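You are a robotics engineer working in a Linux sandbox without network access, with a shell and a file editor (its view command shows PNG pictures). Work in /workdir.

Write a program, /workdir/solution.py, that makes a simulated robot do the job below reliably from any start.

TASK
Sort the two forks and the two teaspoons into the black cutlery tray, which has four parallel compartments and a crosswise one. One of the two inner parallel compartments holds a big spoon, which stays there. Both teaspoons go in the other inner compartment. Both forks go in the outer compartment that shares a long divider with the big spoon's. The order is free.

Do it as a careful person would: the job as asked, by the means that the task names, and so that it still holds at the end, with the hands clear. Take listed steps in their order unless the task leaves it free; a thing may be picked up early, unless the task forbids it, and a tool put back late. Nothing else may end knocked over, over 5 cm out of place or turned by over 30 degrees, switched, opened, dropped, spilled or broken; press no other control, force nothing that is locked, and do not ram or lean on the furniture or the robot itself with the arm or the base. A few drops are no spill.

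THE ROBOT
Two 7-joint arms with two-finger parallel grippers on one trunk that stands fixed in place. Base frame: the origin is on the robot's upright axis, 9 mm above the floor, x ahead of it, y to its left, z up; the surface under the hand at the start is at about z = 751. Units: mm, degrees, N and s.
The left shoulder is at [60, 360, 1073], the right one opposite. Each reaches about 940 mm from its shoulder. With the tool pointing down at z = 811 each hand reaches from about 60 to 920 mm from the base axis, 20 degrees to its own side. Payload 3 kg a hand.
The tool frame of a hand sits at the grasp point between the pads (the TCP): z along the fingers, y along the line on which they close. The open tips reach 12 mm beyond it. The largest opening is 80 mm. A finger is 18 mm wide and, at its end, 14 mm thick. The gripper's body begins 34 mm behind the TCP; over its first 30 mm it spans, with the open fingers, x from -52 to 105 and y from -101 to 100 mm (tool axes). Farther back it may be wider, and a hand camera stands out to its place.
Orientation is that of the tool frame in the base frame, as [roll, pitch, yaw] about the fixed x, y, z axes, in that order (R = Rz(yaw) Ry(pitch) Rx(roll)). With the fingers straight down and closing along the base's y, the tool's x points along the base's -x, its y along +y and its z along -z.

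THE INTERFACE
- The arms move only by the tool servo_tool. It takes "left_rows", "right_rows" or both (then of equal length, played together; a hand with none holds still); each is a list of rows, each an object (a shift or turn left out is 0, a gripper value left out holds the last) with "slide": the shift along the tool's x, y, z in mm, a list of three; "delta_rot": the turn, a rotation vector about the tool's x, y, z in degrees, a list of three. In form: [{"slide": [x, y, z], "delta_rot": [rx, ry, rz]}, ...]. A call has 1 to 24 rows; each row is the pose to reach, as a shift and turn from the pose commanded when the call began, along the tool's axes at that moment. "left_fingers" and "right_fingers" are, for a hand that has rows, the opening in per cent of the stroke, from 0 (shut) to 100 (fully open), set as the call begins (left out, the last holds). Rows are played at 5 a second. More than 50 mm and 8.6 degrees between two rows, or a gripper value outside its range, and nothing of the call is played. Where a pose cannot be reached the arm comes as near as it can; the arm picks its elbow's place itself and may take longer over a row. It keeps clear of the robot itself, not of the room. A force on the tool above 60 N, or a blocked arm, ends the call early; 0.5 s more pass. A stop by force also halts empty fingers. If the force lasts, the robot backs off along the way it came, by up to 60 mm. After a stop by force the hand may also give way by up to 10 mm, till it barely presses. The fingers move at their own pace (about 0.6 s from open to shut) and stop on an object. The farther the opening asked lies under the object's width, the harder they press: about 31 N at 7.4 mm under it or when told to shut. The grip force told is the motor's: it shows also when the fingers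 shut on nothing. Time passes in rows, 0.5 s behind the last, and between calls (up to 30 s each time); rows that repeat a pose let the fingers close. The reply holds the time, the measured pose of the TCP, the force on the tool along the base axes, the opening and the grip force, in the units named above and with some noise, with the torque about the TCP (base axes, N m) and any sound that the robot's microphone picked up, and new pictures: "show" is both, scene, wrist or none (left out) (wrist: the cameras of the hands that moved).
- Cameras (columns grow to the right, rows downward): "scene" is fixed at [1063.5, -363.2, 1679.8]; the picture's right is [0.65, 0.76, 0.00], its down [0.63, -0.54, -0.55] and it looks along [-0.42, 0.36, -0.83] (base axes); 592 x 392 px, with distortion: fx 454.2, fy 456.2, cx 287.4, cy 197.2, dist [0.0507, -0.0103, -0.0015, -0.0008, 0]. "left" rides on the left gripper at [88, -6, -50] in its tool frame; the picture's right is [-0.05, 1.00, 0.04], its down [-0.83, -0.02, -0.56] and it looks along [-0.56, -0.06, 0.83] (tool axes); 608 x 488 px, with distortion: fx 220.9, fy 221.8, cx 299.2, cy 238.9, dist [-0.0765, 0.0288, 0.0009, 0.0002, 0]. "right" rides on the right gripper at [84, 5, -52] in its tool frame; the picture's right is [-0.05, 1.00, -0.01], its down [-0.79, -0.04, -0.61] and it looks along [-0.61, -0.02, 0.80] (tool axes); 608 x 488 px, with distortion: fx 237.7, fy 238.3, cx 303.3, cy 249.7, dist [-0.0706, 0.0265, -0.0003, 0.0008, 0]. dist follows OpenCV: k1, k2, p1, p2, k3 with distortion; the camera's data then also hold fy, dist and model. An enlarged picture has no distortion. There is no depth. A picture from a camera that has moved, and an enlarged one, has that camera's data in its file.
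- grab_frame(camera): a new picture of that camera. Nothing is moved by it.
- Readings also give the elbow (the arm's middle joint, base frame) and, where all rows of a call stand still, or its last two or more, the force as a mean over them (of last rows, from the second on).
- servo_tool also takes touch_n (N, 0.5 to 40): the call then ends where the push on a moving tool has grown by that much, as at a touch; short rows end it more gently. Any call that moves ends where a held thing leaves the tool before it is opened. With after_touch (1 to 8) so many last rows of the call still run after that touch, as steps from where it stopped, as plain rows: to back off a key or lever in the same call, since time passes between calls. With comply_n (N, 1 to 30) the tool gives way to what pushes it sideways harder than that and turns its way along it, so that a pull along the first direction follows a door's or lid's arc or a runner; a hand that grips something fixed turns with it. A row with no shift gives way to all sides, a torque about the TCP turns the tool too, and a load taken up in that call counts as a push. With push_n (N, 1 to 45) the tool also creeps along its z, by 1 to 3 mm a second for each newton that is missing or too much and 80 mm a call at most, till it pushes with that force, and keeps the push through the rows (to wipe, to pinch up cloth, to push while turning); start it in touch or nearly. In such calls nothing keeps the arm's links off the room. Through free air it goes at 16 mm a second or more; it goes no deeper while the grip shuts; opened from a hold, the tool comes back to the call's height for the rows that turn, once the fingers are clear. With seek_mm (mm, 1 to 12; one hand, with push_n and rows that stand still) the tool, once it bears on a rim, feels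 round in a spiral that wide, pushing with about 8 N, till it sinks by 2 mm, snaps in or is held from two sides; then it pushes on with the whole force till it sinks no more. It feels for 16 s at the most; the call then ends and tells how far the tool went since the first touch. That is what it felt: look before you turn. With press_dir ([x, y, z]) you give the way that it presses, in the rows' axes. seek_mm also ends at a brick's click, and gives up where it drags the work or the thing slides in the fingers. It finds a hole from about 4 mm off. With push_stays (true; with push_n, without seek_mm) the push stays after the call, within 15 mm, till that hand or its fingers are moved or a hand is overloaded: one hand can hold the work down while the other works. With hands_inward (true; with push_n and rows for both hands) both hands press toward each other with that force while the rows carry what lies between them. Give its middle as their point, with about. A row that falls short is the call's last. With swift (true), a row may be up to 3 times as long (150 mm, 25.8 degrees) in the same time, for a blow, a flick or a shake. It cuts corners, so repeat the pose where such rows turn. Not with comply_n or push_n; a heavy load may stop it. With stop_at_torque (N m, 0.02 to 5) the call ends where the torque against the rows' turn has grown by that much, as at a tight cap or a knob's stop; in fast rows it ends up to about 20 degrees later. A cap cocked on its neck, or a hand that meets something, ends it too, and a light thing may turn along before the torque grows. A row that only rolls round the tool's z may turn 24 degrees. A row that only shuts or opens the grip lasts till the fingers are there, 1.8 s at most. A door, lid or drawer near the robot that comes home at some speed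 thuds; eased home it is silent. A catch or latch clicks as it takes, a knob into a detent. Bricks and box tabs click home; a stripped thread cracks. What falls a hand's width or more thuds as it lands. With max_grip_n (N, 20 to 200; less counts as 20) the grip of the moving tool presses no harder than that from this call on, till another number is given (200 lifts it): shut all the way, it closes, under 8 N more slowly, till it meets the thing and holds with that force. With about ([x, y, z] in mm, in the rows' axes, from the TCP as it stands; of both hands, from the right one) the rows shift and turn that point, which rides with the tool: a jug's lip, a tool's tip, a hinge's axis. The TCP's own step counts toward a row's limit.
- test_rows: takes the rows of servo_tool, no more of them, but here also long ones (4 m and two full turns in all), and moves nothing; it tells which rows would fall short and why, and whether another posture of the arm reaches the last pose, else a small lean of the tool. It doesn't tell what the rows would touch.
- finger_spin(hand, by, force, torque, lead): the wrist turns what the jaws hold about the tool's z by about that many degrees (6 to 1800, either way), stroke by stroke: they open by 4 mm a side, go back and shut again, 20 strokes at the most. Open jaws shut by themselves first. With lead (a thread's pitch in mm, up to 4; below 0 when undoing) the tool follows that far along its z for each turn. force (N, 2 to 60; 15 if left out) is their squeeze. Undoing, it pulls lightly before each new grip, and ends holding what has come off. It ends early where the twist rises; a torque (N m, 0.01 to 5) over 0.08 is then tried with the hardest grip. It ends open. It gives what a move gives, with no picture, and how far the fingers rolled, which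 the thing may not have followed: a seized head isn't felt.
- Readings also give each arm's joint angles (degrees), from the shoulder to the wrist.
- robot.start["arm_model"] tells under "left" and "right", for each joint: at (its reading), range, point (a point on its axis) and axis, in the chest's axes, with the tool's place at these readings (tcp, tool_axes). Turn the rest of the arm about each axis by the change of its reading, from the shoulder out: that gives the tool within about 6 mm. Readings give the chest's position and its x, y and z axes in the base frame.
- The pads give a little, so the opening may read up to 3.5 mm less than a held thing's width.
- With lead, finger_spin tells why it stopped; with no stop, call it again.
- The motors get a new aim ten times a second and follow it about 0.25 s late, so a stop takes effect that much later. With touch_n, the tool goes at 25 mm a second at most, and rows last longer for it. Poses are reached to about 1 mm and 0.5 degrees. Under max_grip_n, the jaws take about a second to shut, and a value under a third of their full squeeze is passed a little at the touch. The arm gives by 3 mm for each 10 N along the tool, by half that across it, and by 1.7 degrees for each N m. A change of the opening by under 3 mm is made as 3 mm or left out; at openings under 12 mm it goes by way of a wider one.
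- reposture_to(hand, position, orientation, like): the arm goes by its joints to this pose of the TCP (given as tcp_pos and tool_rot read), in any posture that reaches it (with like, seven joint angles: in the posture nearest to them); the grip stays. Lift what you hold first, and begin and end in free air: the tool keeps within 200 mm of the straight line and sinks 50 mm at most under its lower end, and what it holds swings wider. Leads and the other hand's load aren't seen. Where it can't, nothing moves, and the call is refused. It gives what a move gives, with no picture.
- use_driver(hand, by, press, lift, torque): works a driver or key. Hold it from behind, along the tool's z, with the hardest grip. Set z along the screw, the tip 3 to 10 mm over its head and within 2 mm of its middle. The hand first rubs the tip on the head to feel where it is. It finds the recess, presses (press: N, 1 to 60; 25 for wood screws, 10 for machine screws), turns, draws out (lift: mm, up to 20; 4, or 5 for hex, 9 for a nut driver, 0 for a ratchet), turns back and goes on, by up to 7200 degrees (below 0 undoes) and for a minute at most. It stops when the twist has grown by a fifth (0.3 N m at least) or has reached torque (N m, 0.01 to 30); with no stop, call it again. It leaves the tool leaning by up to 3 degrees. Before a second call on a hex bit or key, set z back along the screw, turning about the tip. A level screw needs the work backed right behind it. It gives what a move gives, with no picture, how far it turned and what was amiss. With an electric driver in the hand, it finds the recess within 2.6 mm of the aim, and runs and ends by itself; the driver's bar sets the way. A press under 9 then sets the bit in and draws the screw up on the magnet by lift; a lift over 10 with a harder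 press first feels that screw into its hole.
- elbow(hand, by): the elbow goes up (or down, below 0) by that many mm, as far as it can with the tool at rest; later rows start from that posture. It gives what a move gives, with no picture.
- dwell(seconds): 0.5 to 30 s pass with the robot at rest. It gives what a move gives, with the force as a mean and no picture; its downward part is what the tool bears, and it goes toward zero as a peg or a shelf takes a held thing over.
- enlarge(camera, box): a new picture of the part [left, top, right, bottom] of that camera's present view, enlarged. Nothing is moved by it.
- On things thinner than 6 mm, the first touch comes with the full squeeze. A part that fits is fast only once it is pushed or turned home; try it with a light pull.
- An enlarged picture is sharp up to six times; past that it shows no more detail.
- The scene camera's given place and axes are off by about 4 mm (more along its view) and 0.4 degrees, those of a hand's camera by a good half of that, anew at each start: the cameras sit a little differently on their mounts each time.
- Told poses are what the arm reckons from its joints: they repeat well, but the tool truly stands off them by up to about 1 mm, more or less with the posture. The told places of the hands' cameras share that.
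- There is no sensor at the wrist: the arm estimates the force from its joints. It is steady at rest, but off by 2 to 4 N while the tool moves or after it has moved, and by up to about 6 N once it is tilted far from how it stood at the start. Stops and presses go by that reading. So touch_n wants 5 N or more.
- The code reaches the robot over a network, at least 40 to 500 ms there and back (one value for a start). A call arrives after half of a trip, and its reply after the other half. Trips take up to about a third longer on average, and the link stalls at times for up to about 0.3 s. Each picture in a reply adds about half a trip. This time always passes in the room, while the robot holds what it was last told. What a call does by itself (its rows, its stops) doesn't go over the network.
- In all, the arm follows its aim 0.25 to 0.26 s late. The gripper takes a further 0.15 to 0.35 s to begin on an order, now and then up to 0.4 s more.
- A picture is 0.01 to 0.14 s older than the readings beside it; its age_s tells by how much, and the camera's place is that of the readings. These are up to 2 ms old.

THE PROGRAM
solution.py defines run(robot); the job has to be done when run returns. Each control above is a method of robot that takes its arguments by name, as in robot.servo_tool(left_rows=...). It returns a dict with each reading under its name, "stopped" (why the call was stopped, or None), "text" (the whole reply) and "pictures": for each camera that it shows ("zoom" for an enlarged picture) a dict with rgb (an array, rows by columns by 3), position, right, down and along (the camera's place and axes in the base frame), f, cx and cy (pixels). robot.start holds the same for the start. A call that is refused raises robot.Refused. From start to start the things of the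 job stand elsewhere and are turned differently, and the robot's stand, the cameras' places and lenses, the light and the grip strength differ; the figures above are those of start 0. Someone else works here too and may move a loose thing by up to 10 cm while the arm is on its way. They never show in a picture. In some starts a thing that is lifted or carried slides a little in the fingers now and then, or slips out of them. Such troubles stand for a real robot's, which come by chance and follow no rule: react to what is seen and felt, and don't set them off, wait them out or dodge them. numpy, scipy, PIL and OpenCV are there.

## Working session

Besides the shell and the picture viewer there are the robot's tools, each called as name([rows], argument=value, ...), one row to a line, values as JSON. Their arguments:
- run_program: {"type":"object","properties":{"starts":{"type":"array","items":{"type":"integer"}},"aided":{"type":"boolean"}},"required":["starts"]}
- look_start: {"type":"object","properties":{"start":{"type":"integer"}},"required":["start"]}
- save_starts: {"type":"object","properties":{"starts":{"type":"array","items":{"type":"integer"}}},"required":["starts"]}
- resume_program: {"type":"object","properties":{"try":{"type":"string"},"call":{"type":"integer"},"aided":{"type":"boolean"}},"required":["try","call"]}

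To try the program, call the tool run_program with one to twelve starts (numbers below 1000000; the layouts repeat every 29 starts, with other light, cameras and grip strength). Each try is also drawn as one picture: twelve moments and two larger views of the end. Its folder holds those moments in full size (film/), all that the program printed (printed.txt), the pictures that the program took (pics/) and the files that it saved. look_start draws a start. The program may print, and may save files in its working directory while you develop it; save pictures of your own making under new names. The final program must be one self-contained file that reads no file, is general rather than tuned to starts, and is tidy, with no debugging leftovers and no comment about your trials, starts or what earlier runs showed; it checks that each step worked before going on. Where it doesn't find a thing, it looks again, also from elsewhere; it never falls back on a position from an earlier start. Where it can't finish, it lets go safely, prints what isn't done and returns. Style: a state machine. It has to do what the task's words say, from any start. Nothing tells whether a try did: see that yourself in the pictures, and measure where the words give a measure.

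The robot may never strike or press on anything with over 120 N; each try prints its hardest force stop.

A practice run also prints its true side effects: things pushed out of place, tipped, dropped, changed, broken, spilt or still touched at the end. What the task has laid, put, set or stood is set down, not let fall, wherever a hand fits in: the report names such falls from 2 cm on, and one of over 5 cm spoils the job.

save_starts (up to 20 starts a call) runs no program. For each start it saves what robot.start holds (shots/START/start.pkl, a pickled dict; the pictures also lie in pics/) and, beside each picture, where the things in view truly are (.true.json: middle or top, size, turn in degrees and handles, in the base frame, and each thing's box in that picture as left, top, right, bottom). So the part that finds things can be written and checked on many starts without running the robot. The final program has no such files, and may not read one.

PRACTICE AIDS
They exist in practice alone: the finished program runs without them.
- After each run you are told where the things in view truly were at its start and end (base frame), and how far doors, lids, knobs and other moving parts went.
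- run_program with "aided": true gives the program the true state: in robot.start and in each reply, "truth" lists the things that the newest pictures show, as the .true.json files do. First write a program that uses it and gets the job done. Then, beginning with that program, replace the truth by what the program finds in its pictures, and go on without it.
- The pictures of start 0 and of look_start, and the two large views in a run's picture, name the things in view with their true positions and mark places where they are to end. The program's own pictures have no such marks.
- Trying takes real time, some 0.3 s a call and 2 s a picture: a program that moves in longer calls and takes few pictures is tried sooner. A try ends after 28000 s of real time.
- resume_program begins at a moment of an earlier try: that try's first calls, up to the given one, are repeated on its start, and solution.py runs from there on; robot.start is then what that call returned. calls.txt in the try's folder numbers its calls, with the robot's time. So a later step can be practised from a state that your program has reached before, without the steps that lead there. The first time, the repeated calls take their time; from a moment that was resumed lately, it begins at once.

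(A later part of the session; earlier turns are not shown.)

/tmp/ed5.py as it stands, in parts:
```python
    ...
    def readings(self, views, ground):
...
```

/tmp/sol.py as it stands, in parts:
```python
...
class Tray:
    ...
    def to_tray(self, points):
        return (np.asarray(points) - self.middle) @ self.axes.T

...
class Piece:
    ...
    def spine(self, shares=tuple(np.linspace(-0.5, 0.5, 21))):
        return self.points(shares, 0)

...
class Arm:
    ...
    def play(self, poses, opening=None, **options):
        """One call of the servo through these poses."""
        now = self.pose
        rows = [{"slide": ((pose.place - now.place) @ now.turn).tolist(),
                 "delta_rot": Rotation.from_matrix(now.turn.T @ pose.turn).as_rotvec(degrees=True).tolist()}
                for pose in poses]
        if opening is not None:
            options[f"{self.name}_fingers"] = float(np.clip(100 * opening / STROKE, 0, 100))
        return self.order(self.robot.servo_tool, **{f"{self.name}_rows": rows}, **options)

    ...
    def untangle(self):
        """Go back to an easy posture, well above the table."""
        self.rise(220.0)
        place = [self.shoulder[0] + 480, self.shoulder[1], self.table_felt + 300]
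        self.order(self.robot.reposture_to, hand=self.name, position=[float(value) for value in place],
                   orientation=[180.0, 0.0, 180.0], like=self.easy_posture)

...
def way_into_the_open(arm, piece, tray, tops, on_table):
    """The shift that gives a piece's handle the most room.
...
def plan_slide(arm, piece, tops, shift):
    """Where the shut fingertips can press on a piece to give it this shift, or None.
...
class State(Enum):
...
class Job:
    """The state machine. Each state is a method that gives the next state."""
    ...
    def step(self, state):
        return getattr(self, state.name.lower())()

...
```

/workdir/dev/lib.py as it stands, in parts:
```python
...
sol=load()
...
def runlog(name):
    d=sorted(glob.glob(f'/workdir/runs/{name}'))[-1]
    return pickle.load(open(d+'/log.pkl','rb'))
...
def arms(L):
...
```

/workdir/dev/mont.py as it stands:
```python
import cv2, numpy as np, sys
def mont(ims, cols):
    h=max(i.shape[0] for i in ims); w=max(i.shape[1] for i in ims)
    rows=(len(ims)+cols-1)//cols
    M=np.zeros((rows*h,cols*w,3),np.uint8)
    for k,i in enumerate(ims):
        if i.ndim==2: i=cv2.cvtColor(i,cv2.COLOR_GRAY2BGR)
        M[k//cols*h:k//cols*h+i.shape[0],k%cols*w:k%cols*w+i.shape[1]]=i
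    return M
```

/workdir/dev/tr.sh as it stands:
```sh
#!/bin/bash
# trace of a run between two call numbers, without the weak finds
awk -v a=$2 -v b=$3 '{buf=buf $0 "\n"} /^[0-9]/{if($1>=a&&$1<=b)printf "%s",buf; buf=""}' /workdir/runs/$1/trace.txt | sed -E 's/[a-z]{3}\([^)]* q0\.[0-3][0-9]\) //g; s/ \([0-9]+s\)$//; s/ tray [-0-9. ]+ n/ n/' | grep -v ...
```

```bash
cd /workdir && cat runs/014_start37/printed.txt; dev/tr.sh 014_start37 0 330 | head -150
```

```text
CUT
ST iagc<LOST>T i<SLIDE>T i<PUT_OFF> iagi iagc<LOST>T i<SLIDE>T iagcdT iagiagiagiagiagiagi<PUT_OFF> iagc<LOST>T iagcdT iagi<SLIDE>T i<SLIDE>T iagiagi<SLIDE>T i<PUT_OFF> iagc<LOST>T i<SLIDE>T i<SLIDE>T i<SLIDE>T i<SLIDE>T i<SLIDE>T i<SLIDE>T i<PUT_OFF> ST i<SLIDE>T i<SLIDE>T
   TRUE fork [701, 321, 770] a 1.0 tilt 0
   TRUE fork [676, 458, 770] a 153.0 tilt 0
   TRUE teas [739, -184, 766] a 17.0 tilt 0
   TRUE teas [784, -432, 766] a -121.0 tilt 0
   TRUE spoo [749, 47, 771] a -172.0 tilt 0
   TRUE cutl [713, 78, 782] a 98.0 tilt 0
   found tea(740,-183,0 a18 s0 r-2 L139 q0.82) tea(784,-431,-1 a-120 s-0 r-0 L141 q0.57) for(680,454,1 a153 s0 r-2 L176 q0.54) for(697,320,-2 a1 s-0 r2 L175 q0.51) 6.3s
0 SURVEY l [(756.6, [5.7, 0.9, -8.6]), (758.2, [-0.2, -1.6, 1.6])] n[0, 0]
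   found big(748,49,4 a-173 s-0 r-2 L190 q0.66) 10.2s >z3s-0r-1
17 CHECK_TRAY l  n[0, 0]
   found tea(740,-183,1 a18 s0 r-1 L140 q0.78) tea(785,-432,-1 a-121 s1 r0 L141 q0.55) 1.3s
   found tea(740,-183,1 a18 s0 r-2 L140 q0.80) 0.4s
24 INSPECT r tea(740,-183,1 a18 s0 r-2 L140 q0.79)
32 PLAN r c3.5 [741 -183 15 198 0 12] o24 True lane 1
   # 37 STOP touch [[740.8, -183.3, 772.5]]
35 GRASP r w4.7 odd inf felt-seen 1.5
39 CARRY r 
43 LOST r 
   TRUE teas [711, 65, 771] a 2.0 tilt 13
   found big(749,46,3 a-175 s-0 r14 L191 q0.69) 13.0s >z3s0r14
43 CHECK_TRAY r  n[0, 0]
   found big(748,47,3 a-175 s1 r16 L192 q0.69) tea(712,64,10 a5 s-4 r-29 L135 q0.41) 8.8s >z3s1r15 >z11s-5r-29
49 INSPECT l tea(711,64,11 a5 s-5 r-29 L135 q0.48)
58 PLAN l [691 63 32 -85 0 0] by [  3. -22.   0.]
   # 61 STOP touch [[692.5, 61.8, 784.8]]
58 SLIDE l 
   TRUE teas [714, 44, 769] a 4.0 tilt 18
   TRUE spoo [753, 27, 773] a -174.0 tilt 35
   found tea(713,47,3 a2 s-2 r12 L138 q0.66) big(748,32,14 a-176 s-0 r188 L185 q0.48) 11.4s >z4s0r15 >z3s-0r9
62 CHECK_TRAY l  n[0, 0]
   found tea(713,47,4 a3 s2 r14 L141 q0.75) big(750,29,9 a-174 s-3 r36 L187 q0.52) 7.0s >z4s1r13 >z3s-0r27
69 INSPECT l tea(713,47,4 a3 s1 r13 L140 q0.74)
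75 PLAN l 
75 PUT_OFF l 
   found for(676,458,1 a152 s1 r2 L185 q0.63) for(697,320,-0 a0 s1 r1 L187 q0.56) 1.1s
   found for(675,459,2 a153 s-0 r3 L184 q0.70) 3.0s >z0s-0r2
75 INSPECT l for(676,458,0 a153 s-0 r2 L185 q0.68)
81 PLAN l c2.4 [674 459 14 -27 0 -6] o24 True lane 3
   # 85 STOP touch [[674.8, 459.1, 772.4]]
83 GRASP l w23.9 odd 0.0 felt-seen 0.5
   TRUE fork [765, 419, 770] a 167.0 tilt 0
   found for(765,417,0 a167 s1 r-1 L184 q0.57) for(697,319,-1 a0 s0 r-0 L186 q0.56) 1.1s
88 INSPECT l 
   found for(765,419,-2 a166 s0 r-1 L185 q0.66) for(698,321,-1 a1 s-0 r-5 L187 q0.56) 1.5s
   found for(764,419,-3 a167 s-0 r1 L186 q0.71) for(698,320,-2 a1 s-1 r0 L187 q0.62) 5.3s >z-1s0r2 >z-1s-0r-1
95 INSPECT l for(764,419,-1 a167 s0 r2 L186 q0.71)
101 PLAN l c2.7 [762 419 14 -13 0 -6] o24 True lane 3
   # 105 STOP touch [[761.6, 419.5, 771.3]]
103 GRASP l w6.2 odd inf felt-seen -0.5
107 CARRY l 
111 LOST l 
   TRUE fork [753, 102, 774] a -176.0 tilt 0
   found for(754,104,5 a-177 s2 r-3 L185 q0.83) tea(711,47,4 a3 s-2 r15 L146 q0.66) big(750,29,3 a-175 s-5 r24 L191 q0.49) 12.3s >z3s0r-4 >z4s0r19 >z3s-6r27
111 CHECK_TRAY l  n[0, 0]
   found for(700,323,-0 a2 s0 r-1 L188 q0.48) tea(561,217,-0 a-0 s-0 r-5 L140 q0.42) 1.3s
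   found for(755,104,4 a-177 s2 r-5 L185 q0.81) tea(713,46,4 a3 s1 r8 L141 q0.67) big(752,27,3 a-175 s1 r31 L192 q0.53) 8.3s >z3s0r-5 >z4s0r5 >z2s3r36
118 INSPECT l for(754,104,3 a-177 s0 r-5 L185 q0.79)
124 PLAN l [754 104 25 -87 0 0] by [-2. 17. -0.]
   # 127 STOP touch [[754.8, 103.0, 786.5]]
124 SLIDE l 
   TRUE fork [750, 118, 774] a -176.0 tilt 0
   found for(751,120,6 a-176 s3 r-3 L185 q0.83) tea(713,47,5 a3 s1 r14 L140 q0.65) big(750,29,4 a-177 s-2 r16 L192 q0.51) 10.3s >z4s0r-4 >z4s0r16 >z3s-0r16
128 CHECK_TRAY l  n[0, 0]
   found for(700,322,1 a2 s0 r-1 L187 q0.47) 1.2s
   found for(752,120,5 a-177 s1 r-2 L183 q0.81) tea(713,47,5 a3 s1 r9 L140 q0.67) big(752,28,5 a-175 s2 r32 L190 q0.56) 6.8s >z4s0r0 >z4s1r13 >z4s2r31
135 INSPECT l for(752,120,4 a-176 s0 r0 L184 q0.81)
141 PLAN l c5.0 [750 120 18 4 0 0] o14 True lane 3
   # 146 STOP touch [[749.6, 119.0, 774.3]]
144 GRASP l w6.0 odd inf felt-seen -0.5
148 CARRY l hold 2,14,0,1 c2.3 [743 -23 18 7 0 0] low16 w6.0
   TRUE fork [744, -23, 857] a -173.0 tilt 1
151 SET_DOWN l 
   TRUE fork [745, -24, 774] a -173.0 tilt 0
   found for(747,-22,3 a-173 s-0 r-2 L182 q0.81) tea(713,47,4 a2 s1 r10 L140 q0.64) big(750,29,2 a-177 s-3 r16 L192 q0.52) 12.2s >z3s-0r-2 >z4s0r10 >z2s-5r26
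155 CHECK_TRAY l  n[1, 0]
   found for(746,-22,4 a-173 s-1 r-1 L181 q0.80) tea(713,46,5 a3 s2 r13 L141 q0.73) big(752,27,5 a-175 s0 r30 L190 q0.54) 7.7s >z4s-0r-1 >z4s1r14 >z4s0r30
162 INSPECT l tea(713,47,4 a3 s1 r14 L141 q0.73)
168 PLAN l c10.8 [697 43 19 -177 0 13] o12.5 True lane 1
   # 172 STOP touch [[697.7, 42.9, 782.9]]
170 GRASP l w12.5 odd inf felt-seen -0.5
   found for(746,-22,3 a-173 s-1 r-1 L182 q0.79) tea(713,47,3 a3 s1 r15 L141 q0.74) big(752,27,3 a-175 s0 r30 L190 q0.53) 9.4s >z3s-0r-3 >z4s1r15 >z3s0r29
172 INSPECT l tea(713,47,4 a3 s1 r15 L140 q0.74)
179 PLAN l c11.2 [697 44 19 3 0 -7] o12.5 False lane 1
   # 184 STOP touch [[697.3, 43.7, 782.4]]
182 GRASP l w12.2 odd inf felt-seen -0.5
   found for(746,-22,2 a-173 s-1 r-2 L182 q0.79) tea(713,47,3 a3 s1 r13 L141 q0.73) big(751,28,1 a-176 s-3 r24 L191 q0.49) 7.4s >z3s-0r-2 >z4s0r14 >z3s0r29
184 INSPECT l tea(713,47,4 a3 s0 r14 L141 q0.72)
192 PLAN l c15.7 [698 44 19 -177 0 6] o12.5 False lane 1
   # 196 STOP touch [[698.1, 43.7, 782.8]]
194 GRASP l w12.2 odd inf felt-seen -0.5
   found for(746,-22,3 a-173 s-1 r-2 L182 q0.80) tea(713,47,4 a3 s2 r13 L141 q0.71) big(751,28,2 a-176 s-4 r24 L191 q0.50) 7.4s >z3s-0r-2 >z4s1r15 >z2s-4r25
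196 INSPECT l tea(713,47,4 a3 s1 r15 L140 q0.71)
203 PLAN l c17.2 [698 44 20 3 0 -1] o12.5 False lane 1
   # 208 STOP touch [[697.9, 44.4, 783.0]]
206 GRASP l w12.7 odd inf felt-seen -0.5
   found for(747,-22,3 a-173 s-1 r-2 L182 q0.78) tea(713,47,4 a3 s1 r15 L141 q0.70) big(751,29,9 a-175 s-3 r35 L186 q0.51) 8.5s >z3s-0r-2 >z4s1r15 >z9s-3r35
208 INSPECT l tea(713,47,4 a3 s1 r15 L141 q0.69)
216 PLAN l c20.4 [698 44 20 -177 0 1] o12.5 False lane 1
   # 220 STOP touch [[698.1, 43.3, 783.1]]
218 GRASP l w12.2 odd inf felt-seen -0.5
   found for(524,-1,1 a101 s-0 r-3 L189 q0.40) 1.2s
   found for(747,-22,3 a-173 s-1 r-2 L182 q0.79) tea(713,47,4 a2 s2 r10 L141 q0.70) big(753,28,5 a-176 s0 r27 L190 q0.55) 8.1s >z3s-0r-2 >z4s0r14 >z4s0r27
220 INSPECT l tea(714,48,4 a2 s0 r14 L140 q0.70)
227 PLAN l c21.9 [698 44 20 2 -4 -6] o12.5 True lane 1
   # 232 STOP touch [[697.7, 44.0, 783.0]]
230 GRASP l w12.7 odd inf felt-seen -0.5
   found for(747,-22,2 a-173 s-1 r-2 L182 q0.79) tea(713,47,4 a2 s2 r11 L141 q0.73) big(754,28,3 a-176 s0 r28 L190 q0.53) 8.2s >z3s-0r-2 >z4s1r12 >z3s0r28
232 INSPECT l 
240 PUT_OFF l 
   found for(700,323,-1 a1 s1 r0 L183 q0.61) 0.8s
   found for(699,322,1 a1 s-1 r-1 L184 q0.64) 4.6s >z-0s-0r-0
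240 INSPECT l for(699,322,-0 a1 s-0 r-0 L187 q0.63)
246 PLAN l c4.7 [701 322 15 -179 0 -0] o24 False lane 3
248 GRASP l w6.0 odd inf felt-seen -0.5
251 CARRY l hold 1,15,0,1 c2.3 [743 -23 18 7 0 0] low16 w0.0
255 LOST l 
   TRUE fork [739, 110, 774] a -174.0 tilt 0
   found for(740,112,6 a-174 s3 r-2 L186 q0.83) for(747,-21,3 a-173 s-0 r-2 L182 q0.80) tea(713,48,5 a2 s1 r13 L139 q0.69) big(752,28,-0 a-176 s-3 r26 L192 q0.47) 12.7s >z4s0r-3 >z3s-0r-2 >z4s0r13 >z3s0r28
255 CHECK_TRAY l  n[1, 0]
   found for(741,112,3 a-175 s1 r-3 L184 q0.82) for(746,-22,2 a-173 s0 r-1 L185 q0.72) big(753,27,2 a-176 s1 r29 L192 q0.66) tea(711,48,2 a2 s-1 r14 L145 q0.60) 7.2s >z3s0r-3 >z3s0r-1 >z3s1r28 >z4s0r5
261 INSPECT l for(741,112,3 a-174 s0 r-3 L184 q0.82)
267 PLAN l c12.9 [739 113 22 6 4 0] o12.5 False lane 3
270 GRASP l w6.0 odd inf felt-seen -0.5
273 CARRY l hold 1,18,0,1 c2.4 [750 -22 22 7 0 0] low15 w6.0
   TRUE fork [749, -23, 857] a -173.0 tilt 4
   # 278 STOP touch [[750.6, -22.6, 785.4]]
276 SET_DOWN l 
   TRUE fork [748, -23, 778] a -173.0 tilt 1
   found for(750,-21,6 a-173 s-0 r-1 L182 q0.81) tea(713,48,4 a1 s1 r11 L140 q0.70) big(753,28,3 a-176 s0 r30 L192 q0.51) 13.0s >z4s-0r-0 >z4s0r11 >z3s0r28
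280 CHECK_TRAY l  n[2, 0]
   found for(749,-21,8 a-173 s-1 r-1 L181 q0.78) tea(713,47,5 a2 s2 r11 L141 q0.72) big(753,28,5 a-176 s0 r27 L190 q0.54) 8.0s >z8s-1r-1 >z4s1r13 >z4s0r26
287 INSPECT l tea(714,47,4 a2 s1 r13 L140 q0.71)
293 PLAN l c131.6 [698 44 24 -178 0 1] o12.5 True lane 1
   # 297 STOP touch [[698.2, 44.2, 782.5]]
295 GRASP l w12.0 odd 0.0 felt-seen -0.5
   TRUE teas [718, 46, 769] a 4.0 tilt 13
   found for(749,-20,7 a-171 s-1 r-1 L181 q0.74) tea(717,46,4 a4 s4 r-27 L143 q0.67) big(753,28,9 a-174 s-3 r33 L186 q0.47) 8.9s >z7s-1r-1 >z4s0r-14 >z9s-3r33
300 INSPECT l tea(717,46,4 a4 s0 r-14 L141 q0.67)
307 PLAN l [763 51 27 -101 0 0] by [ 0. -3.  0.]
   # 310 STOP touch [[764.3, 50.6, 783.2]]
307 SLIDE l 
   TRUE teas [719, 45, 769] a 0.0 tilt 13
   TRUE spoo [756, 25, 773] a -174.0 tilt 39
   found for(749,-21,6 a-170 s-0 r0 L182 q0.77) tea(719,46,3 a1 s5 r-16 L139 q0.64) big(754,25,4 a-175 s-0 r36 L191 q0.54) 12.0s >z4s-0r-0 >z4s1r-17 >z4s0r36
311 CHECK_TRAY l  n[2, 0]
   found for(748,-21,9 a-171 s2 r-2 L184 q0.75) tea(718,46,5 a0 s2 r-22 L141 q0.70) big(753,26,9 a-174 s-3 r40 L187 q0.55) 8.8s >z9s2r-1 >z4s1r-18 >z9s-3r40
318 INSPECT l tea(718,46,4 a1 s1 r-18 L141 q0.68)
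324 PLAN l [718 47 27 76 0 0] by [ 1. -5.  0.]
   # 328 STOP touch [[718.7, 46.6, 786.9]]
324 SLIDE l 
```

```bash
cd /workdir && dev/tr.sh 014_start37 325 700 | grep -v "found" | head -120
```

```text
   TRUE fork [747, -23, 778] a -170.0 tilt 1
   TRUE teas [720, 42, 769] a 3.0 tilt 5
329 CHECK_TRAY l  n[2, 0]
336 INSPECT l tea(720,43,4 a3 s0 r2 L141 q0.69)
342 PLAN l c133.4 [696 40 22 3 0 -6] o12.5 True lane 1
   # 346 STOP touch [[696.1, 40.1, 781.6]]
344 GRASP l w12.0 odd 0.0 felt-seen -0.5
349 INSPECT l tea(717,48,8 a-0 s-0 r-27 L144 q0.67)
357 PLAN l c34.3 [701 47 26 -180 8 12] o12.5 False lane 1
359 GRASP l w12.0 odd 0.0 felt-seen -0.5
   TRUE fork [746, -20, 777] a -168.0 tilt 1
   TRUE teas [721, 56, 769] a -5.0 tilt 5
   TRUE spoo [756, 28, 771] a -177.0 tilt 17
363 INSPECT l tea(720,58,3 a-5 s0 r1 L140 q0.71)
370 PLAN l [720 57 27 70 0 0] by [  2. -12.   0.]
   # 374 STOP touch [[720.7, 57.2, 787.1]]
370 SLIDE l 
   TRUE teas [723, 50, 769] a 0.0 tilt 0
375 CHECK_TRAY l  n[2, 0]
382 INSPECT l 
389 PUT_OFF l 
389 INSPECT r tea(783,-432,1 a-121 s0 r-2 L141 q0.60)
397 PLAN r c3.9 [783 -433 14 59 0 -6] o24 True lane 1
   # 401 STOP touch [[782.9, -433.5, 771.7]]
399 GRASP r w5.5 odd inf felt-seen 1.4
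403 CARRY r hold 3,14,-6,1 c2.4 [750 -22 22 7 0 0] low15 w0.0
407 LOST r 
   TRUE teas [715, 60, 770] a -174.0 tilt 2
407 CHECK_TRAY r  n[2, 0]
414 INSPECT l tea(714,62,4 a-174 s0 r-1 L142 q0.51)
423 PLAN l [714 62 27 -84 0 0] by [  2. -18.   0.]
   # 426 STOP touch [[714.3, 61.2, 788.4]]
423 SLIDE l 
   TRUE fork [748, -33, 777] a -168.0 tilt 1
   TRUE fork [748, -38, 774] a -173.0 tilt 0
   TRUE teas [724, 35, 769] a 1.0 tilt 1
   TRUE teas [715, 45, 770] a -174.0 tilt 10
   TRUE cutl [716, 64, 782] a 97.0 tilt 0
   TRUE spoo [758, 16, 771] a -175.0 tilt 17
427 CHECK_TRAY l  n[2, 0]
434 INSPECT l tea(714,47,4 a-175 s1 r6 L141 q0.54)
440 PLAN l [715 48 27 -85 0 0] by [  2. -17.   0.]
   # 443 STOP touch [[715.3, 46.8, 788.1]]
440 SLIDE l 
   TRUE fork [750, -44, 777] a -167.0 tilt 1
   TRUE fork [750, -49, 774] a -172.0 tilt 0
   TRUE teas [726, 23, 769] a 1.0 tilt 0
   TRUE teas [718, 34, 770] a -174.0 tilt 8
   TRUE cutl [717, 52, 782] a 98.0 tilt 0
   TRUE spoo [760, 4, 771] a -175.0 tilt 17
444 CHECK_TRAY l  n[2, 0]
451 INSPECT l tea(717,35,4 a-175 s1 r3 L141 q0.55)
457 PLAN l [717 35 27 -85 0 0] by [  2. -17.   0.]
   # 460 STOP touch [[717.4, 35.6, 788.1]]
457 SLIDE l 
   TRUE fork [753, -57, 777] a -167.0 tilt 1
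   TRUE fork [752, -62, 774] a -172.0 tilt 0
   TRUE teas [728, 11, 769] a 1.0 tilt 1
   TRUE teas [720, 21, 770] a -174.0 tilt 7
   TRUE cutl [720, 39, 782] a 98.0 tilt 0
   TRUE spoo [762, -8, 771] a -175.0 tilt 17
461 CHECK_TRAY l  n[2, 0]
468 INSPECT l tea(719,22,4 a-175 s0 r4 L142 q0.49)
474 PLAN l [719 22 27 -85 0 0] by [  2. -17.   0.]
   # 477 STOP touch [[719.1, 21.5, 788.1]]
474 SLIDE l 
   TRUE fork [756, -70, 777] a -167.0 tilt 1
   TRUE fork [756, -74, 774] a -172.0 tilt 0
   TRUE teas [731, -2, 769] a 1.0 tilt 0
   TRUE teas [722, 8, 770] a -174.0 tilt 9
   TRUE cutl [723, 27, 782] a 98.0 tilt 0
   TRUE spoo [765, -21, 771] a -175.0 tilt 17
478 CHECK_TRAY l  n[2, 0]
485 INSPECT l tea(721,10,4 a-175 s1 r5 L141 q0.51)
491 PLAN l [721 10 27 -85 0 0] by [  2. -17.   0.]
   # 494 STOP touch [[721.9, 10.2, 787.8]]
491 SLIDE l 
   TRUE fork [759, -82, 777] a -167.0 tilt 1
   TRUE fork [759, -87, 774] a -172.0 tilt 0
   TRUE teas [733, -15, 769] a 2.0 tilt 1
   TRUE teas [725, -5, 770] a -174.0 tilt 7
   TRUE cutl [726, 14, 782] a 98.0 tilt 0
   TRUE spoo [768, -33, 771] a -175.0 tilt 17
495 CHECK_TRAY l  n[2, 0]
502 INSPECT r tea(725,-6,4 a-173 s0 r19 L140 q0.51)
511 PLAN r [746 -3 23 -68 0 0] by [  2. -17.   0.]
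   # 515 STOP touch [[745.6, -2.0, 787.2]]
511 SLIDE r 
   TRUE fork [761, -94, 777] a -167.0 tilt 1
   TRUE fork [761, -99, 774] a -172.0 tilt 0
   TRUE teas [736, -26, 769] a 1.0 tilt 0
   TRUE teas [728, -16, 770] a -174.0 tilt 2
   TRUE cutl [728, 3, 782] a 98.0 tilt 0
   TRUE spoo [769, -47, 771] a -176.0 tilt 17
516 CHECK_TRAY r  n[2, 0]
524 INSPECT r 
530 PUT_OFF r 
530 SURVEY l [(757.0, [6.0, 0.7, -8.6]), (757.8, [-0.2, -1.4, 1.7])] n[2, 0]
555 CHECK_TRAY l  n[2, 0]
562 INSPECT r tea(728,-16,4 a-174 s0 r1 L141 q0.55)
571 PLAN r [749 -14 24 -69 0 0] by [  2. -17.   0.]
   # 575 STOP touch [[749.3, -12.9, 786.6]]
571 SLIDE r 
   TRUE fork [763, -109, 777] a -167.0 tilt 1
   TRUE fork [763, -114, 774] a -172.0 tilt 0
   TRUE teas [739, -42, 769] a -1.0 tilt 13
   TRUE teas [731, -31, 770] a -174.0 tilt 6
   TRUE cutl [731, -13, 782] a 98.0 tilt 0
   TRUE spoo [772, -62, 771] a -176.0 tilt 17
576 CHECK_TRAY r  n[2, 0]
590 INSPECT r tea(731,-31,4 a-174 s0 r3 L141 q0.54)
596 PLAN r [731 -31 28 96 0 0] by [  2. -17.   0.]
   # 599 STOP touch [[731.4, -30.4, 788.4]]
596 SLIDE r 
   TRUE fork [766, -120, 777] a -167.0 tilt 1
   TRUE fork [766, -125, 774] a -172.0 tilt 0
   TRUE teas [740, -54, 769] a 1.0 tilt 1
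   TRUE teas [732, -44, 770] a -175.0 tilt 4
   TRUE spoo [774, -73, 771] a -176.0 tilt 17
   TRUE cutl [733, -24, 782] a 98.0 tilt 0
```

```bash
cd /workdir && cat src/c_tray.py | head -110
```

```text
# ------------------------------------------------------------------- the tray

TRAY_SUPPORT = 0.7  # from here on, a fitted tray is the real one


@dataclass(frozen=True)
class Tray:
    """The tray. Its own x runs along the four lanes toward the crosswise compartment.

    The lanes are numbered 0 to 3 along its own y.
    """

    x: float
    y: float
    yaw: float
    length: float
    width: float
    height: float

    # The dividers' places and height, as shares of the tray's size.
    LANE_SHARE = 0.2365
    CROSS_SHARE = 0.291
    DIVIDER_SHARE = 0.93
    FLOOR = 4.0
    RIM = 6.0
    WALL = 13.0

    @property
    def middle(self):
        return np.array([self.x, self.y, 0.0])

    @property
    def axes(self):
        return np.array([direction(self.yaw), direction(self.yaw + 90), UP])

    @property
    def lane_width(self):
        return self.LANE_SHARE * self.width

    @property
    def lane_ends(self):
        return -self.length / 2 + self.WALL, self.CROSS_SHARE * self.length - 2

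    def lane_middle(self, lane):
        return np.array([np.mean(self.lane_ends), (lane - 1.5) * self.lane_width, self.FLOOR])

    def to_table(self, points):
        return np.asarray(points) @ self.axes + self.middle

    def to_tray(self, points):
        return (np.asarray(points) - self.middle) @ self.axes.T

    def covers(self, points, margin=0.0):
        local = abs(self.to_tray(points))
        return (local[..., 0] < self.length / 2 + margin) & (local[..., 1] < self.width / 2 + margin)

    def ground(self, point):
        """The height of what lies under a point: the tray's floor or the table."""
        return self.FLOOR if self.covers(point, -self.RIM) else 0.0

    def centring(self, point):
        """The shift that brings a point onto the middle line of its compartment."""
        x, y, _ = self.to_tray(point)
        cross = self.CROSS_SHARE * self.length
        if x > cross:
            return ((cross + self.length / 2 - self.RIM) / 2 - x) * self.axes[0]
        lane = np.clip(y // self.lane_width + 2, 0, 3)
        return (self.lane_middle(lane)[1] - y) * self.axes[1]

    def lane_of(self, piece):
        """The lane that the piece lies in from end to end, or None."""
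        spine = self.to_tray(piece.spine())
        start, end = self.lane_ends
        if spine[:, 0].min() < start - 10 or spine[:, 0].max() > end + 8:
            return None
        lanes = np.floor(np.clip(spine[:, 1] / self.lane_width + 2, 0, 3.5))
        inside = self.covers(piece.spine()).all() and spine[:, 2].mean() < 0.75 * self.height
        return int(lanes[0]) if inside and np.ptp(lanes) == 0 else None

    def dividers(self):
        """The dividers' tops, each as its two ends in the tray's frame."""
        top, cross = self.DIVIDER_SHARE * self.height, self.CROSS_SHARE * self.length
        back, side = self.RIM - self.length / 2, self.width / 2 - self.RIM
        long = [[(back, y, top), (cross, y, top)] for y in self.lane_width * np.arange(-1, 2)]
        return np.array(long + [[(cross, -side, top), (cross, side, top)]])

    def border(self, inset, height):
        """The four sides, anticlockwise, each as its two ends in the tray's frame."""
        x, y = self.length / 2 - inset, self.width / 2 - inset
        ends = np.array([(x, -y, height), (x, y, height), (-x, y, height), (-x, -y, height)])
        return np.stack([ends, np.roll(ends, -1, 0)], 1)

    def wall_tops(self):
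        """Points all over the tops of the rim and the dividers."""
        lines = [*self.border(0, self.height), *self.border(self.RIM, self.height),
                 *self.border(self.WALL - 2, self.height / 2),
                 *(self.dividers() + (1.5, 1.5, 0)), *(self.dividers() - (1.5, 1.5, 0))]
        return self.to_table(np.vstack([line(start, end, 6) for start, end in lines]))

    def top_lines(self):
        """The lines of the rim and the dividers that could pass for a handle's edges."""
        return self.to_table([*self.border(1, self.height), *self.border(self.RIM - 1, self.height),
                              *self.dividers()])

    def outer_sides(self, view):
        """Which sides show their rim against the background, hiding their outer wall."""
        x, y, z = self.to_tray(view.origin)
        beyond = np.array([x, y, -x, -y]) - np.array([self.length, self.width] * 2) / 2
        return beyond < 0.1 * (z - self.height)
```

```bash
cd /workdir && for d in runs/00[7-9]* runs/01[0-3]*; do echo -n "$(basename $d): "; tr '\n' ' ' < $d/printed.txt | cut -c1-200; echo; done
```

```text
007_start0: ST iagiiagcmdT i iagcmdT iagc<LOST>iagcmdT iagcmdT F 

008_start1: ST iagcmdT iagcmdT iagcmdT iagcmdT F 

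008_start12: ST iagcmdT iagcmdT iagcmdT i ST iagcmdT F 

008_start13: ST iagcmdT iagcmdT iagiiagcmdT iagcmdT F 

008_start17: ST iagcmdT iagcmdT iagcmdT iagcmdT F 

008_start2: Not done: 2 fork(s) not sorted into the tray. Not done: 2 teaspoon(s) not sorted into the tray. STSSTSF 

008_start6: Not done: 1 fork(s) not sorted into the tray. ST iagcmdT iagcmdT iagiagcmdTSTSTSF 

009_start10: ST iagcT iagcT iagcT iagcT F 

009_start11: ST iagcT iagcT iagiiagcT iagcT F 

009_start3: ST iagiiagcT iagcT iagiagcT iagcTST F 

009_start4: ST i iagc<LOST>iiagcT i iagcT iagc<LOST>iagcT i ST i ST iagcT F 

009_start5: ST iagcT iagcT iagcT iagcT F 

009_start7: ST iagiiagcT iagc<LOST>iagcT iagc<LOST>iiagcT iagcT F 

009_start8: ST iagcT iagcT iagcT iagc<LOST>iagcT F 

009_start9: ST iagcT iagcT iagcT iagcT F 

010_start12: CUT ST iagcdT i<SLIDE>T i<SLIDE>T i<SLIDE>T i iagcdT i iagcdT iagcdT i iagcdT i ST i i i ST i i i i i i ST i i i ST i<SLIDE>T i<SLIDE>T i i i i i i i i 

010_start14: ST iagc<LOST> iagcdT iagc<LOST> iagi iagcdT iagc<LOST>T i iagcdT i ST iagcdT F 

010_start15: ST iagcdT iagcdT iagcdT i ST iagcdT F 

010_start2: Not done: 1 fork(s) not sorted into the tray. ST iagcdT iagcdT i iagcdT i ST i i i ST i i i i i ST i i i i i i i i ST i i i i i i i i i i i i i SF 

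010_start4: ST i<SLIDE>i iagc<LOST> iagcdT iagcdTST iagc<LOST> iagcdT iagcdT F 

010_start6: ST iagi iagc<LOST> iagcdT iagcdT iagcdT ST iagcdT iagcdT F 

011_start12: ST iagcdT iagcdT iagcdT iagcdT iagcdT iagcdT F 

011_start16: ST iagcdT iagcdT iagcdT iagcdT F 

011_start2: ST iagcdT iagc<LOST> iagc<LOST> iagcdT iagcdT i<SLIDE>iagc<LOST> iagcdT F 

011_start3: ST iagcdT iagcdT iagcdTST i iagcdT F 

011_start31: ST iagcdT i<SLIDE>iagcdT iagcdT iagcdT F 

011_start33: ST i<SLIDE>iagcdT iagi iagcdT iagcdT iagcdT F 

011_start41: ST iagc<LOST> iagcdT iagcdT iagcdT iagc<LOST> i iagc<LOST> iagc<LOST> iagc<LOST>T i<SLIDE>T i i<SLIDE>T iagiagiagi<SLIDE>T iagiagiagiagiagiagiagi iagcdT iagcdT iagcdT F 

011_start5: ST iagiagcdT iagcdT iagcdT iagcdT F 

011_start7: ST iagi iagcdT iagcdT iagcdT iagcdT F 

012_start0: Not done: 1 fork(s) not sorted into the tray. ST iag<TURN_OVER><LOST> iagiagcd<LOST>T iagcdT iag<TURN_OVER>cdT iag<TURN_OVER>cdT iagcdT i iagc<LOST> iagcdT i ST ST i i i ST i i i i i ST i i i i i i i 

012_start1: ST iag<TURN_OVER>cdT i<SLIDE>T i iag<TURN_OVER>cdT i<SLIDE>T iag<TURN_OVER>cdT i<SLIDE>T i iagcdT i iagcdT F 

012_start8: ST iag<TURN_OVER><LOST> iagiagc<LOST>T i<SLIDE>T iagcd<LOST>T i i iag<TURN_OVER>cdT iag<TURN_OVER>cdT iagc<LOST> iagc<LOST> iagcdT iagcdT F 

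012_start9: ST iag<TURN_OVER><LOST> iagc<LOST> iagcdT iag<TURN_OVER>cdT iag<TURN_OVER>cdT iagcdT iagcdT F 

013_start30: Not done: 1 teaspoon(s) not sorted into the tray. ST iagc<LOST>T iagc<LOST>T iagcdT iagc<LOST>T iagcdT iagc<LOST>T i i i iagc<LOST>T iagcdT i i i ST i ST i i i ST i i iagi i i ST i i i i i i i i i SF 

013_start34: ST iagc<LOST> iagc<LOST>T iagcdT iagc<LOST>T iagc<LOST>T iagiagcdT iagcdT F 

013_start35: Not done: 1 teaspoon(s) not sorted into the tray. ST iagi iagc<LOST>T iagcdT iagc<LOST>T iagcdT i iagc<LOST>T i iagc<REFIND_TRAY>cdT iagc<LOST>T iagcdT i F 

013_start36: ST iagc<LOST>T iagcdT iagi iagc<LOST>T iagcdT iagc<LOST>T iag<TURN_OVER><LOST>T iag<TURN_OVER>cdT iagc<LOST>T iagiagiagcdT F 

013_start39: Not done: 1 fork(s) not sorted into the tray. Not done: 1 teaspoon(s) not sorted into the tray. ST iagc<LOST>T iagi iagc<LOST>T i iagiagc<LOST>T iagc<LOST>T i i i i iagcdT i<SLIDE>T iagcdT i i iagcdT 

013_start40: ST iagc<LOST>T i<SLIDE>T iagcdT iagc<LOST>T i<SLIDE>T iagiagcdT iagc<LOST>T iagcdT iaiagc<LOST>T F 

013_start42: ST iagc<LOST>T iagc<LOST>T iagcdT iagc<LOST>T iagc<LOST>T iagcdT iagcdT F 

013_start46: Not done: 1 fork(s) not sorted into the tray. Not done: 1 teaspoon(s) not sorted into the tray. ST iagc<LOST>T iagcdT iagc<LOST>T iagcdT iagc<LOST>T i iag<TURN_OVER>c<LOST>T iagcdT iagi ST i ST i i i 
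```

```bash
cd /workdir && for s in 29 30 32 46; do cat runs/014_start$s/printed.txt; done; dev/tr.sh 014_start29 0 330 | grep -v "PLAN\|STOP\|GRASP\|INSPECT" | grep -B1 "CHECK_TRAY\|LOST\|TRUE\|SET_DOWN" | grep -v "^--" | cut -c1-200 | sed -E 's/ s-?[0-9]+ r/ r/g; s/ L[0-9]+//g; s/ [0-9.]+s >.*//' | head -80
```

```text
Not done: 1 fork(s) not sorted into the tray.
ST iagc<LOST> i iagc<LOST>T iagcdT i iagc<LOST>T i iagc<LOST> i<PUT_OFF> i i iagcd<LOST>T iagcdT iagcdT i ST i i i i i ST i i<SLIDE>i i i i i i i ST i i<SLIDE>iag<TURN_OVER><LOST> iag<TURN_OVER><LOST> iag<TURN_OVER>cdT i F
Not done: 1 teaspoon(s) not sorted into the tray.
ST iagc<LOST>T i<PUT_OFF> i i<PUT_OFF> iagc<LOST>T i<SLIDE>T iag<TURN_OVER>cdT i iag<TURN_OVER>cdT iagc<LOST> iagc<LOST> iagc<LOST> iagcdT ST iagc<LOST> i iagcdT i ST i i ST i i i ST i i i i i i i SF
Not done: 1 teaspoon(s) not sorted into the tray.
ST iagc<LOST> iagc<LOST>T i<SLIDE>T iagcdT iagc<LOST>T i<SLIDE>T i<SLIDE>T i<SLIDE>T i iagc<LOST>T i<SLIDE>T iagcdT iagc<LOST> iagcdT ST i ST i i ST i i i i ST i i i i SF
ST iagc<LOST>T iagc<LOST>T iagcdT iagc<LOST>T i<SLIDE>T iagcdT iagc<LOST>T iagi<SLIDE>T i<SLIDE>T i<SLIDE>T i<SLIDE>T i<SLIDE>T i<PUT_OFF> iagcdT i<SLIDE>T F
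   TRUE fork [700, 213, 763] a -174.0 tilt 0
   TRUE fork [730, 486, 763] a -14.0 tilt 0
   TRUE teas [719, -264, 758] a -176.0 tilt 0
   TRUE teas [592, -408, 758] a 138.0 tilt 0
   TRUE cutl [679, -53, 777] a -92.0 tilt 0
   TRUE spoo [645, -15, 764] a -2.0 tilt 0
   found big(644,-15,2 a-2 r-0 q0.63)
17 CHECK_TRAY l  n[0, 0]
38 CARRY r 
39 LOST r 
   TRUE teas [659, -466, 759] a 141.0 tilt 18
57 CARRY r 
62 LOST r 
   TRUE teas [660, -99, 763] a -7.0 tilt 13
   found tea(666,-99,9 a-7 r-17 q0.60) big(647,-16,-2 a-5 r-26 q0.56)
62 CHECK_TRAY r  n[0, 1]
79 CARRY r hold 2,20,-0,1 c0.0 [643 -88 24 178 0 0] low15 w4.3
   TRUE teas [643, -88, 845] a -3.0 tilt 4
82 SET_DOWN r 
   TRUE teas [642, -88, 762] a -3.0 tilt 0
   found big(647,-16,-2 a-5 r-26 q0.57) tea(644,-89,6 a-7 r-42 q0.55) for(519,-16,10 a88 r178 q0.43)
86 CHECK_TRAY r  n[0, 1]
112 CARRY r hold 1,14,-0,1 c0.0 [643 -88 24 178 0 0] low15 w0.0
116 LOST r 
   TRUE teas [629, -252, 759] a -25.0 tilt 18
   found big(647,-16,-3 a-5 r-28 q0.56) tea(643,-89,4 a-7 r-42 q0.56) for(515,-16,3 a89 r183 q0.44)
116 CHECK_TRAY r  n[0, 1]
139 CARRY r hold 2,17,0,1 c0.0 [643 -88 24 178 0 0] low15 w0.0
143 LOST r 
   TRUE teas [646, -217, 759] a -7.0 tilt 176
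174 CARRY l hold 1,14,-0,1 c0.8 [647 59 18 -182 0 0] low20 w5.5
   TRUE fork [647, 59, 849] a -2.0 tilt 0
178 SET_DOWN l 
179 LOST l 
   TRUE fork [611, 58, 767] a -2.0 tilt 0
   found big(643,-17,-2 a-5 r-26 q0.64) tea(641,-88,3 a-3 r-3 q0.64) for(609,59,3 a-2 r-1 q0.62)
179 CHECK_TRAY l  n[1, 1]
197 CARRY l hold 2,15,-0,1 c0.0 [647 58 19 -182 0 0] low19 w5.5
200 SET_DOWN l 
   TRUE fork [647, 58, 767] a -2.0 tilt 0
   found for(645,58,2 a-3 r2 q0.68) big(644,-15,2 a-2 r0 q0.64) tea(641,-88,1 a-3 r-3 q0.64)
204 CHECK_TRAY l  n[1, 1]
223 CARRY l hold 1,13,0,-1 c0.4 [647 58 17 -2 0 0] low18 w5.5
226 SET_DOWN l 
   TRUE fork [646, 59, 771] a -2.0 tilt 1
   found for(644,60,8 a-2 r-3 q0.65) tea(641,-88,1 a-3 r-4 q0.64) big(644,-15,2 a-2 r1 q0.63) for(517,-17,6 a89 r180 q0.41)
230 CHECK_TRAY l  n[2, 1]
   found for(645,60,10 a-2 r-4 q0.65) big(644,-15,3 a-2 r0 q0.65) tea(641,-88,4 a-3 r-3 q0.64)
269 CHECK_TRAY l  n[2, 1]
```

```bash
cd /workdir && dev/tr.sh 014_start29 143 174 | cut -c1-200 | sed -E 's/ s-?[0-9]+ r/ r/g; s/ [0-9.]+s >.*//'; echo ......; dev/tr.sh 014_start29 490 700 | cut -c1-200 | sed -E 's/ s-?[0-9]+ r/ r/g; s/ [0-9.]+s >.*//' | tail -22; echo; dev/tr.sh 014_start30 0 330 | grep -v "PLAN\|STOP\|GRASP" | grep -B1 "CHECK_TRAY\|LOST\|TRUE\|SET_DOWN\|TURN" | grep -v "^--\|CARRY" | cut -c1-200 | sed -E 's/ s-?[0-9]+ r/ r/g; s/ L[0-9]+//g; s/ [0-9.]+s >.*//' | head -70
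```

```text
143 LOST r 
   TRUE teas [646, -217, 759] a -7.0 tilt 176
   found tea(647,-217,-1 a-8 r-4 L130 q0.42) 1.2s
   found tea(646,-218,4 a-8 r188 L138 q0.52) tea(643,-90,9 a-3 r-30 L137 q0.51)
143 INSPECT r tea(646,-218,4 a-9 r200 L137 q0.52)
149 PLAN r 
149 PUT_OFF r 
149 INSPECT r 
155 INSPECT r 
   found for(702,212,-0 a-174 r-3 L178 q0.40) 0.9s
   found for(701,212,-1 a-174 r-2 L180 q0.59)
161 INSPECT l for(701,212,-1 a-174 r-2 L179 q0.59)
168 PLAN l c2.8 [700 212 14 6 0 -0] o24 True lane 3
   # 172 STOP touch [[699.9, 212.1, 762.7]]
170 GRASP l w5.5 odd inf felt-seen -0.7
174 CARRY l hold 1,14,-0,1 c0.8 [647 59 18 -182 0 0] low20 w5.5
......
491 TURN_OVER l w4.3
503 CARRY l hold 6,13,0,-1 c0.0 [650 -89 17 -2 0 0] low15 w4.3
   TRUE teas [640, -87, 843] a -2.0 tilt 5
   # 507 STOP touch [[650.4, -89.0, 779.6]]
505 SET_DOWN l 
   TRUE teas [643, -85, 766] a 1.0 tilt 3
   found tea(642,-85,6 a-0 r-7 L142 q0.70) big(645,-15,2 a-2 r0 L190 q0.65) for(644,61,6 a-1 r1 L181 q0.59) for(516,-17,2 a90 r179 L201 q0.43)
509 CHECK_TRAY l  n[2, 2]
   # 519 REPOSTURE
   found big(647,-17,2 a-2 r-1 L192 q0.78)
516 INSPECT r 
525 FINISH r 

   TRUE fork [654, 214, 767] a -8.0 tilt 0
   TRUE fork [669, 333, 767] a -129.0 tilt 0
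   TRUE teas [641, -408, 762] a 128.0 tilt 0
   TRUE teas [474, -451, 762] a 97.0 tilt 0
   TRUE cutl [639, -55, 782] a 1.0 tilt 0
   TRUE spoo [604, -89, 768] a 91.0 tilt 0
   found big(605,-90,5 a90 r-0 q0.67)
17 CHECK_TRAY l  n[0, 0]
40 LOST r 
   TRUE teas [598, -161, 768] a -104.0 tilt 176
   TRUE spoo [601, -89, 769] a 90.0 tilt 14
   found tea(603,-159,4 a-106 r9 q0.47) tea(601,-77,32 a88 r206 q0.43)
40 CHECK_TRAY r  n[0, 0]
81 LOST r 
   TRUE teas [686, -159, 765] a -83.0 tilt 155
   found tea(688,-158,5 a-83 r150 q0.60) tea(601,-159,-10 a-101 r27 q0.47)
81 CHECK_TRAY r  n[0, 1]
93 SLIDE r 
   TRUE teas [672, -160, 768] a -80.0 tilt 176
   found tea(672,-160,5 a-80 r178 q0.64) tea(604,-162,-4 a-106 r17 q0.51) tea(512,-10,3 a79 r0 q0.41)
97 CHECK_TRAY r  n[0, 1]
104 INSPECT r tea(672,-159,8 a-80 r175 q0.61)
116 TURN_OVER l w7.0
   TRUE teas [673, -84, 849] a -89.0 tilt 5
130 SET_DOWN l 
   TRUE teas [673, -84, 767] a -89.0 tilt 4
   found tea(671,-84,4 a-90 r1 q0.72) tea(595,-160,-1 a-106 r-7 q0.48)
134 CHECK_TRAY l  n[0, 1]
147 INSPECT r tea(597,-161,8 a-103 r176 q0.44)
158 TURN_OVER l w4.5
   TRUE teas [673, -93, 850] a 90.0 tilt 5
172 SET_DOWN l 
   TRUE teas [673, -87, 774] a 89.0 tilt 10
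   found big(602,-90,3 a91 r-0 q0.64) tea(672,-89,13 a88 r0 q0.58)
176 CHECK_TRAY l  n[0, 1]
194 LOST l 
   TRUE fork [631, 202, 767] a -11.0 tilt 0
209 LOST l 
   TRUE fork [618, 174, 767] a -5.0 tilt 0
222 LOST l 
   TRUE fork [611, 173, 767] a -8.0 tilt 0
   TRUE fork [530, -86, 853] a 91.0 tilt 8
238 SET_DOWN l 
   TRUE fork [529, -87, 771] a 91.0 tilt 0
   found big(602,-90,3 a91 r1 q0.65) tea(672,-89,12 a89 r2 q0.59) for(528,-89,6 a90 r-1 q0.58)
242 CHECK_TRAY l  n[1, 1]
   found big(604,-89,3 a91 r-1 q0.70) for(530,-87,6 a90 r-0 q0.56) tea(673,-87,14 a89 r6 q0.50)
273 CHECK_TRAY l  n[1, 1]
293 LOST l 
   TRUE fork [673, 252, 767] a -160.0 tilt 0
   TRUE fork [531, -93, 854] a 90.0 tilt 2
314 SET_DOWN l 
   TRUE fork [533, -86, 775] a 91.0 tilt 1
   found big(602,-90,4 a91 r-0 q0.62) tea(672,-89,13 a89 r1 q0.59) for(533,-87,12 a90 r-7 q0.50)
318 CHECK_TRAY l  n[2, 1]
```

```bash
cd /workdir && cat dev/replay.py dev/ed.py; sed -n 1,30p dev/lib.py
```

```text
"replay a log through the program (same solution => same calls); prints peak memory per state"
import sys,pickle,resource,os,types
d=sys.argv[1]
if not os.path.exists('/tmp/rp/'+d):
    if os.fork()==0:
        os.makedirs('/tmp/rp/'+d); L=pickle.load(open(f'/workdir/runs/{d}/log.pkl','rb'))
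        pickle.dump((L['start'],L['marks']),open(f'/tmp/rp/{d}/s','wb'))
        for i,c in enumerate(L['calls']): pickle.dump(c,open(f'/tmp/rp/{d}/{i}','wb'))
        os._exit(0)
    os.wait()
import glob
m=types.ModuleType('sol'); sys.modules['sol']=m
exec(''.join(open(f).read() for f in sorted(glob.glob('/workdir/src/*.py'))),m.__dict__)
class R:
    class Refused(Exception): pass
    start,marks=pickle.load(open(f'/tmp/rp/{d}/s','rb')); i=0
    def __getattr__(s,n):
        def call(**kw):
            c=pickle.load(open(f'/tmp/rp/{d}/{R.i}','rb')); R.i+=1; assert c[0]==n,(R.i,c[0],n); return c[2]
        return call
def mem():
print('base',mem()); job=m.Job(R()); st=m.State.SURVEY
import time
for k in range(int(sys.argv[2])):
    t=time.process_time(); new=job.step(st); print(st.name,mem(),round(time.process_time()-t,1)); st=new
def sub(f,a,b):
    f='/workdir/src/'+{'a':'a_head','b':'b_view','c':'c_tray','d':'d_piece','e':'e_arm','f':'f_plan','g':'g_job'}[f]+'.py'
    s=open(f).read(); assert s.count(a)==1,(f,a,s.count(a)); open(f,'w').write(s.replace(a,b))
def between(f,a,z,b):
    "replace from a up to (not including) z; z=None: to the end"
    f='/workdir/src/'+{'a':'a_head','b':'b_view','c':'c_tray','d':'d_piece','e':'e_arm','f':'f_plan','g':'g_job'}[f]+'.py'
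    s=open(f).read(); assert s.count(a)==1,(f,a,s.count(a)); i=s.index(a); j=s.index(z,i) if z else len(s); open(f,'w').write(s[:i]+b+s[j:])
import sys, glob, types, time
sys.path.insert(0,'/workdir/dev')
from mont import *; from data import *
def load():
    m=types.ModuleType('sol'); sys.modules['sol']=m
    src=''.join(open(f).read() for f in sorted(glob.glob('/workdir/src/*.py')))
    open('/tmp/sol.py','w').write(src)
    exec(compile(src,'/tmp/sol.py','exec'),m.__dict__); return m
sol=load()
np.set_printoptions(precision=2,suppress=True,linewidth=160)
def mkview(e,h,z,opening=80,shift=np.zeros(3)):
    p,R=e[h]; pic=e['pic']
    parts=[sol.corners(b)@R.T+p-pic['position'] for b in sol.finger_boxes(opening)+sol.PALM[:2]]
    return sol.View(pic,pic['position']+R@shift-[0,0,z],parts)
def show(v):
    return np.clip(np.nan_to_num(np.exp(v.colour)-25),0,255).astype(np.uint8)[...,::-1].copy()
def dots(im,v,P,col,r=1):
    for c,r_ in zip(*v.project(np.reshape(P,(-1,3)))):
        if abs(c)<5000 and abs(r_)<5000: cv2.circle(im,(int(c*16),int(r_*16)),int(r*16),col,-1,cv2.LINE_AA,4)
def cmp(p,T,z):
    n={'big spoon':'spoon'}.get(p.kind.name,p.kind.name)
    t=min([t for t in T if t['name']==n],key=lambda t:np.hypot(t['centre'][0]-p.x,t['centre'][1]-p.y))
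    d=np.array([sol.direction(p.yaw),sol.direction(p.yaw+90)])@(p.middle-t['centre']); dy=sol.wrapped(p.yaw-t['yaw'])
    if np.hypot(*d[:2])>20 or abs(sol.wrapped(dy,360 if n!="spoon" else 360))>20: return f'[FALSE {n} {p.score:.2f} {p.x:.0f},{p.y:.0f}]'
    return f"[{n[:2]} {p.score:.2f} {d[0]:.0f},{d[1]:.0f} z{p.z-t['foot_top_z'][0]+z:.0f} a{dy:.0f} L{p.length-t['size'][0]:.0f} r{p.roll:.0f}]"
import os
def runlog(name):
    d=sorted(glob.glob(f'/workdir/runs/{name}'))[-1]
    return pickle.load(open(d+'/log.pkl','rb'))
def pics(L):
```

```bash
cd /workdir && cat > dev/rp.py <<'E'
"replay a log through the present source up to a state mark; gives job"
from lib import *
def replay(name,upto,state):
    L=runlog(name)
    class R:
        class Refused(Exception): pass
        start=L['start']; i=0
        def __getattr__(s,n):
            def call(**kw):
                c=L['calls'][R.i]; R.i+=1; assert c[0]==n,(R.i,c[0],n); return c[2]
            return call
    job=sol.Job(R()); marks=L['marks']
    for k,(n,st) in enumerate(marks):
        if n==upto and st==state: return job
        for c in L['calls'][:n]:
            if c[0] in('servo_tool','reposture_to'): job.arm.readings.update(c[2])
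        R.i=n
        try: job.step(sol.State[st])
        except AssertionError as e: print('diverged in',st,e)
E
cat > dev/t1.py <<'E'
from rp import *
job=replay('014_start29',149,'PLAN')
p=job.piece; print(p,job.tray,job.on_table)
sh=sol.way_into_the_open(job.arm,p,job.tray,job.tops,job.on_table); print(sh)
print(sol.plan_slide(job.arm,p,job.tops,sh))
print(job.tray.to_tray(p.spine())[::4])
job.arms[0].robot=job.arms[1].robot=None
pickle.dump(job,open('/tmp/job29.pkl','wb'))
E
cd dev && export OMP_NUM_THREADS=1 OPENBLAS_NUM_THREADS=1 && time python t1.py 2>&1 | cut -c1-1500 | tail -20
```

```text
Piece(kind=<sol.Kind object at 0x7f8083d3f610>, x=np.float64(645.7786578773771), y=np.float64(-218.09385072494285), z=np.float64(4.164115749174087), yaw=np.float64(-8.699087867248547), slope=np.float64(-3.8353663958002993), roll=np.float64(199.9624443438405), length=np.float64(137.36649400335546), score=0.5247867107391357) Tray(x=np.float64(677.2198689394479), y=np.float64(-52.298752918152324), yaw=np.float64(358.199345155683), length=np.float64(379.615462185641), width=np.float64(309.7991707738155), height=np.float64(51.982311168318205)) [array([ 593.12, -409.03,   -0.53]), array([ 719.95, -264.09,   -0.65]), array([ 658.71, -464.93,    0.01]), array([ 629.37, -250.91,   -0.13])]
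[ -0. -90.   0.]
None
[[ -93.8  -159.89   17.98]
 [ -66.61 -162.76   14.99]
 [ -39.51 -164.32    8.46]
 [ -12.39 -166.11    2.56]
 [  14.87 -170.11    2.63]
 [  42.09 -173.45    0.93]]
real	1m57.670s
user	1m56.791s
sys	0m0.489s
```

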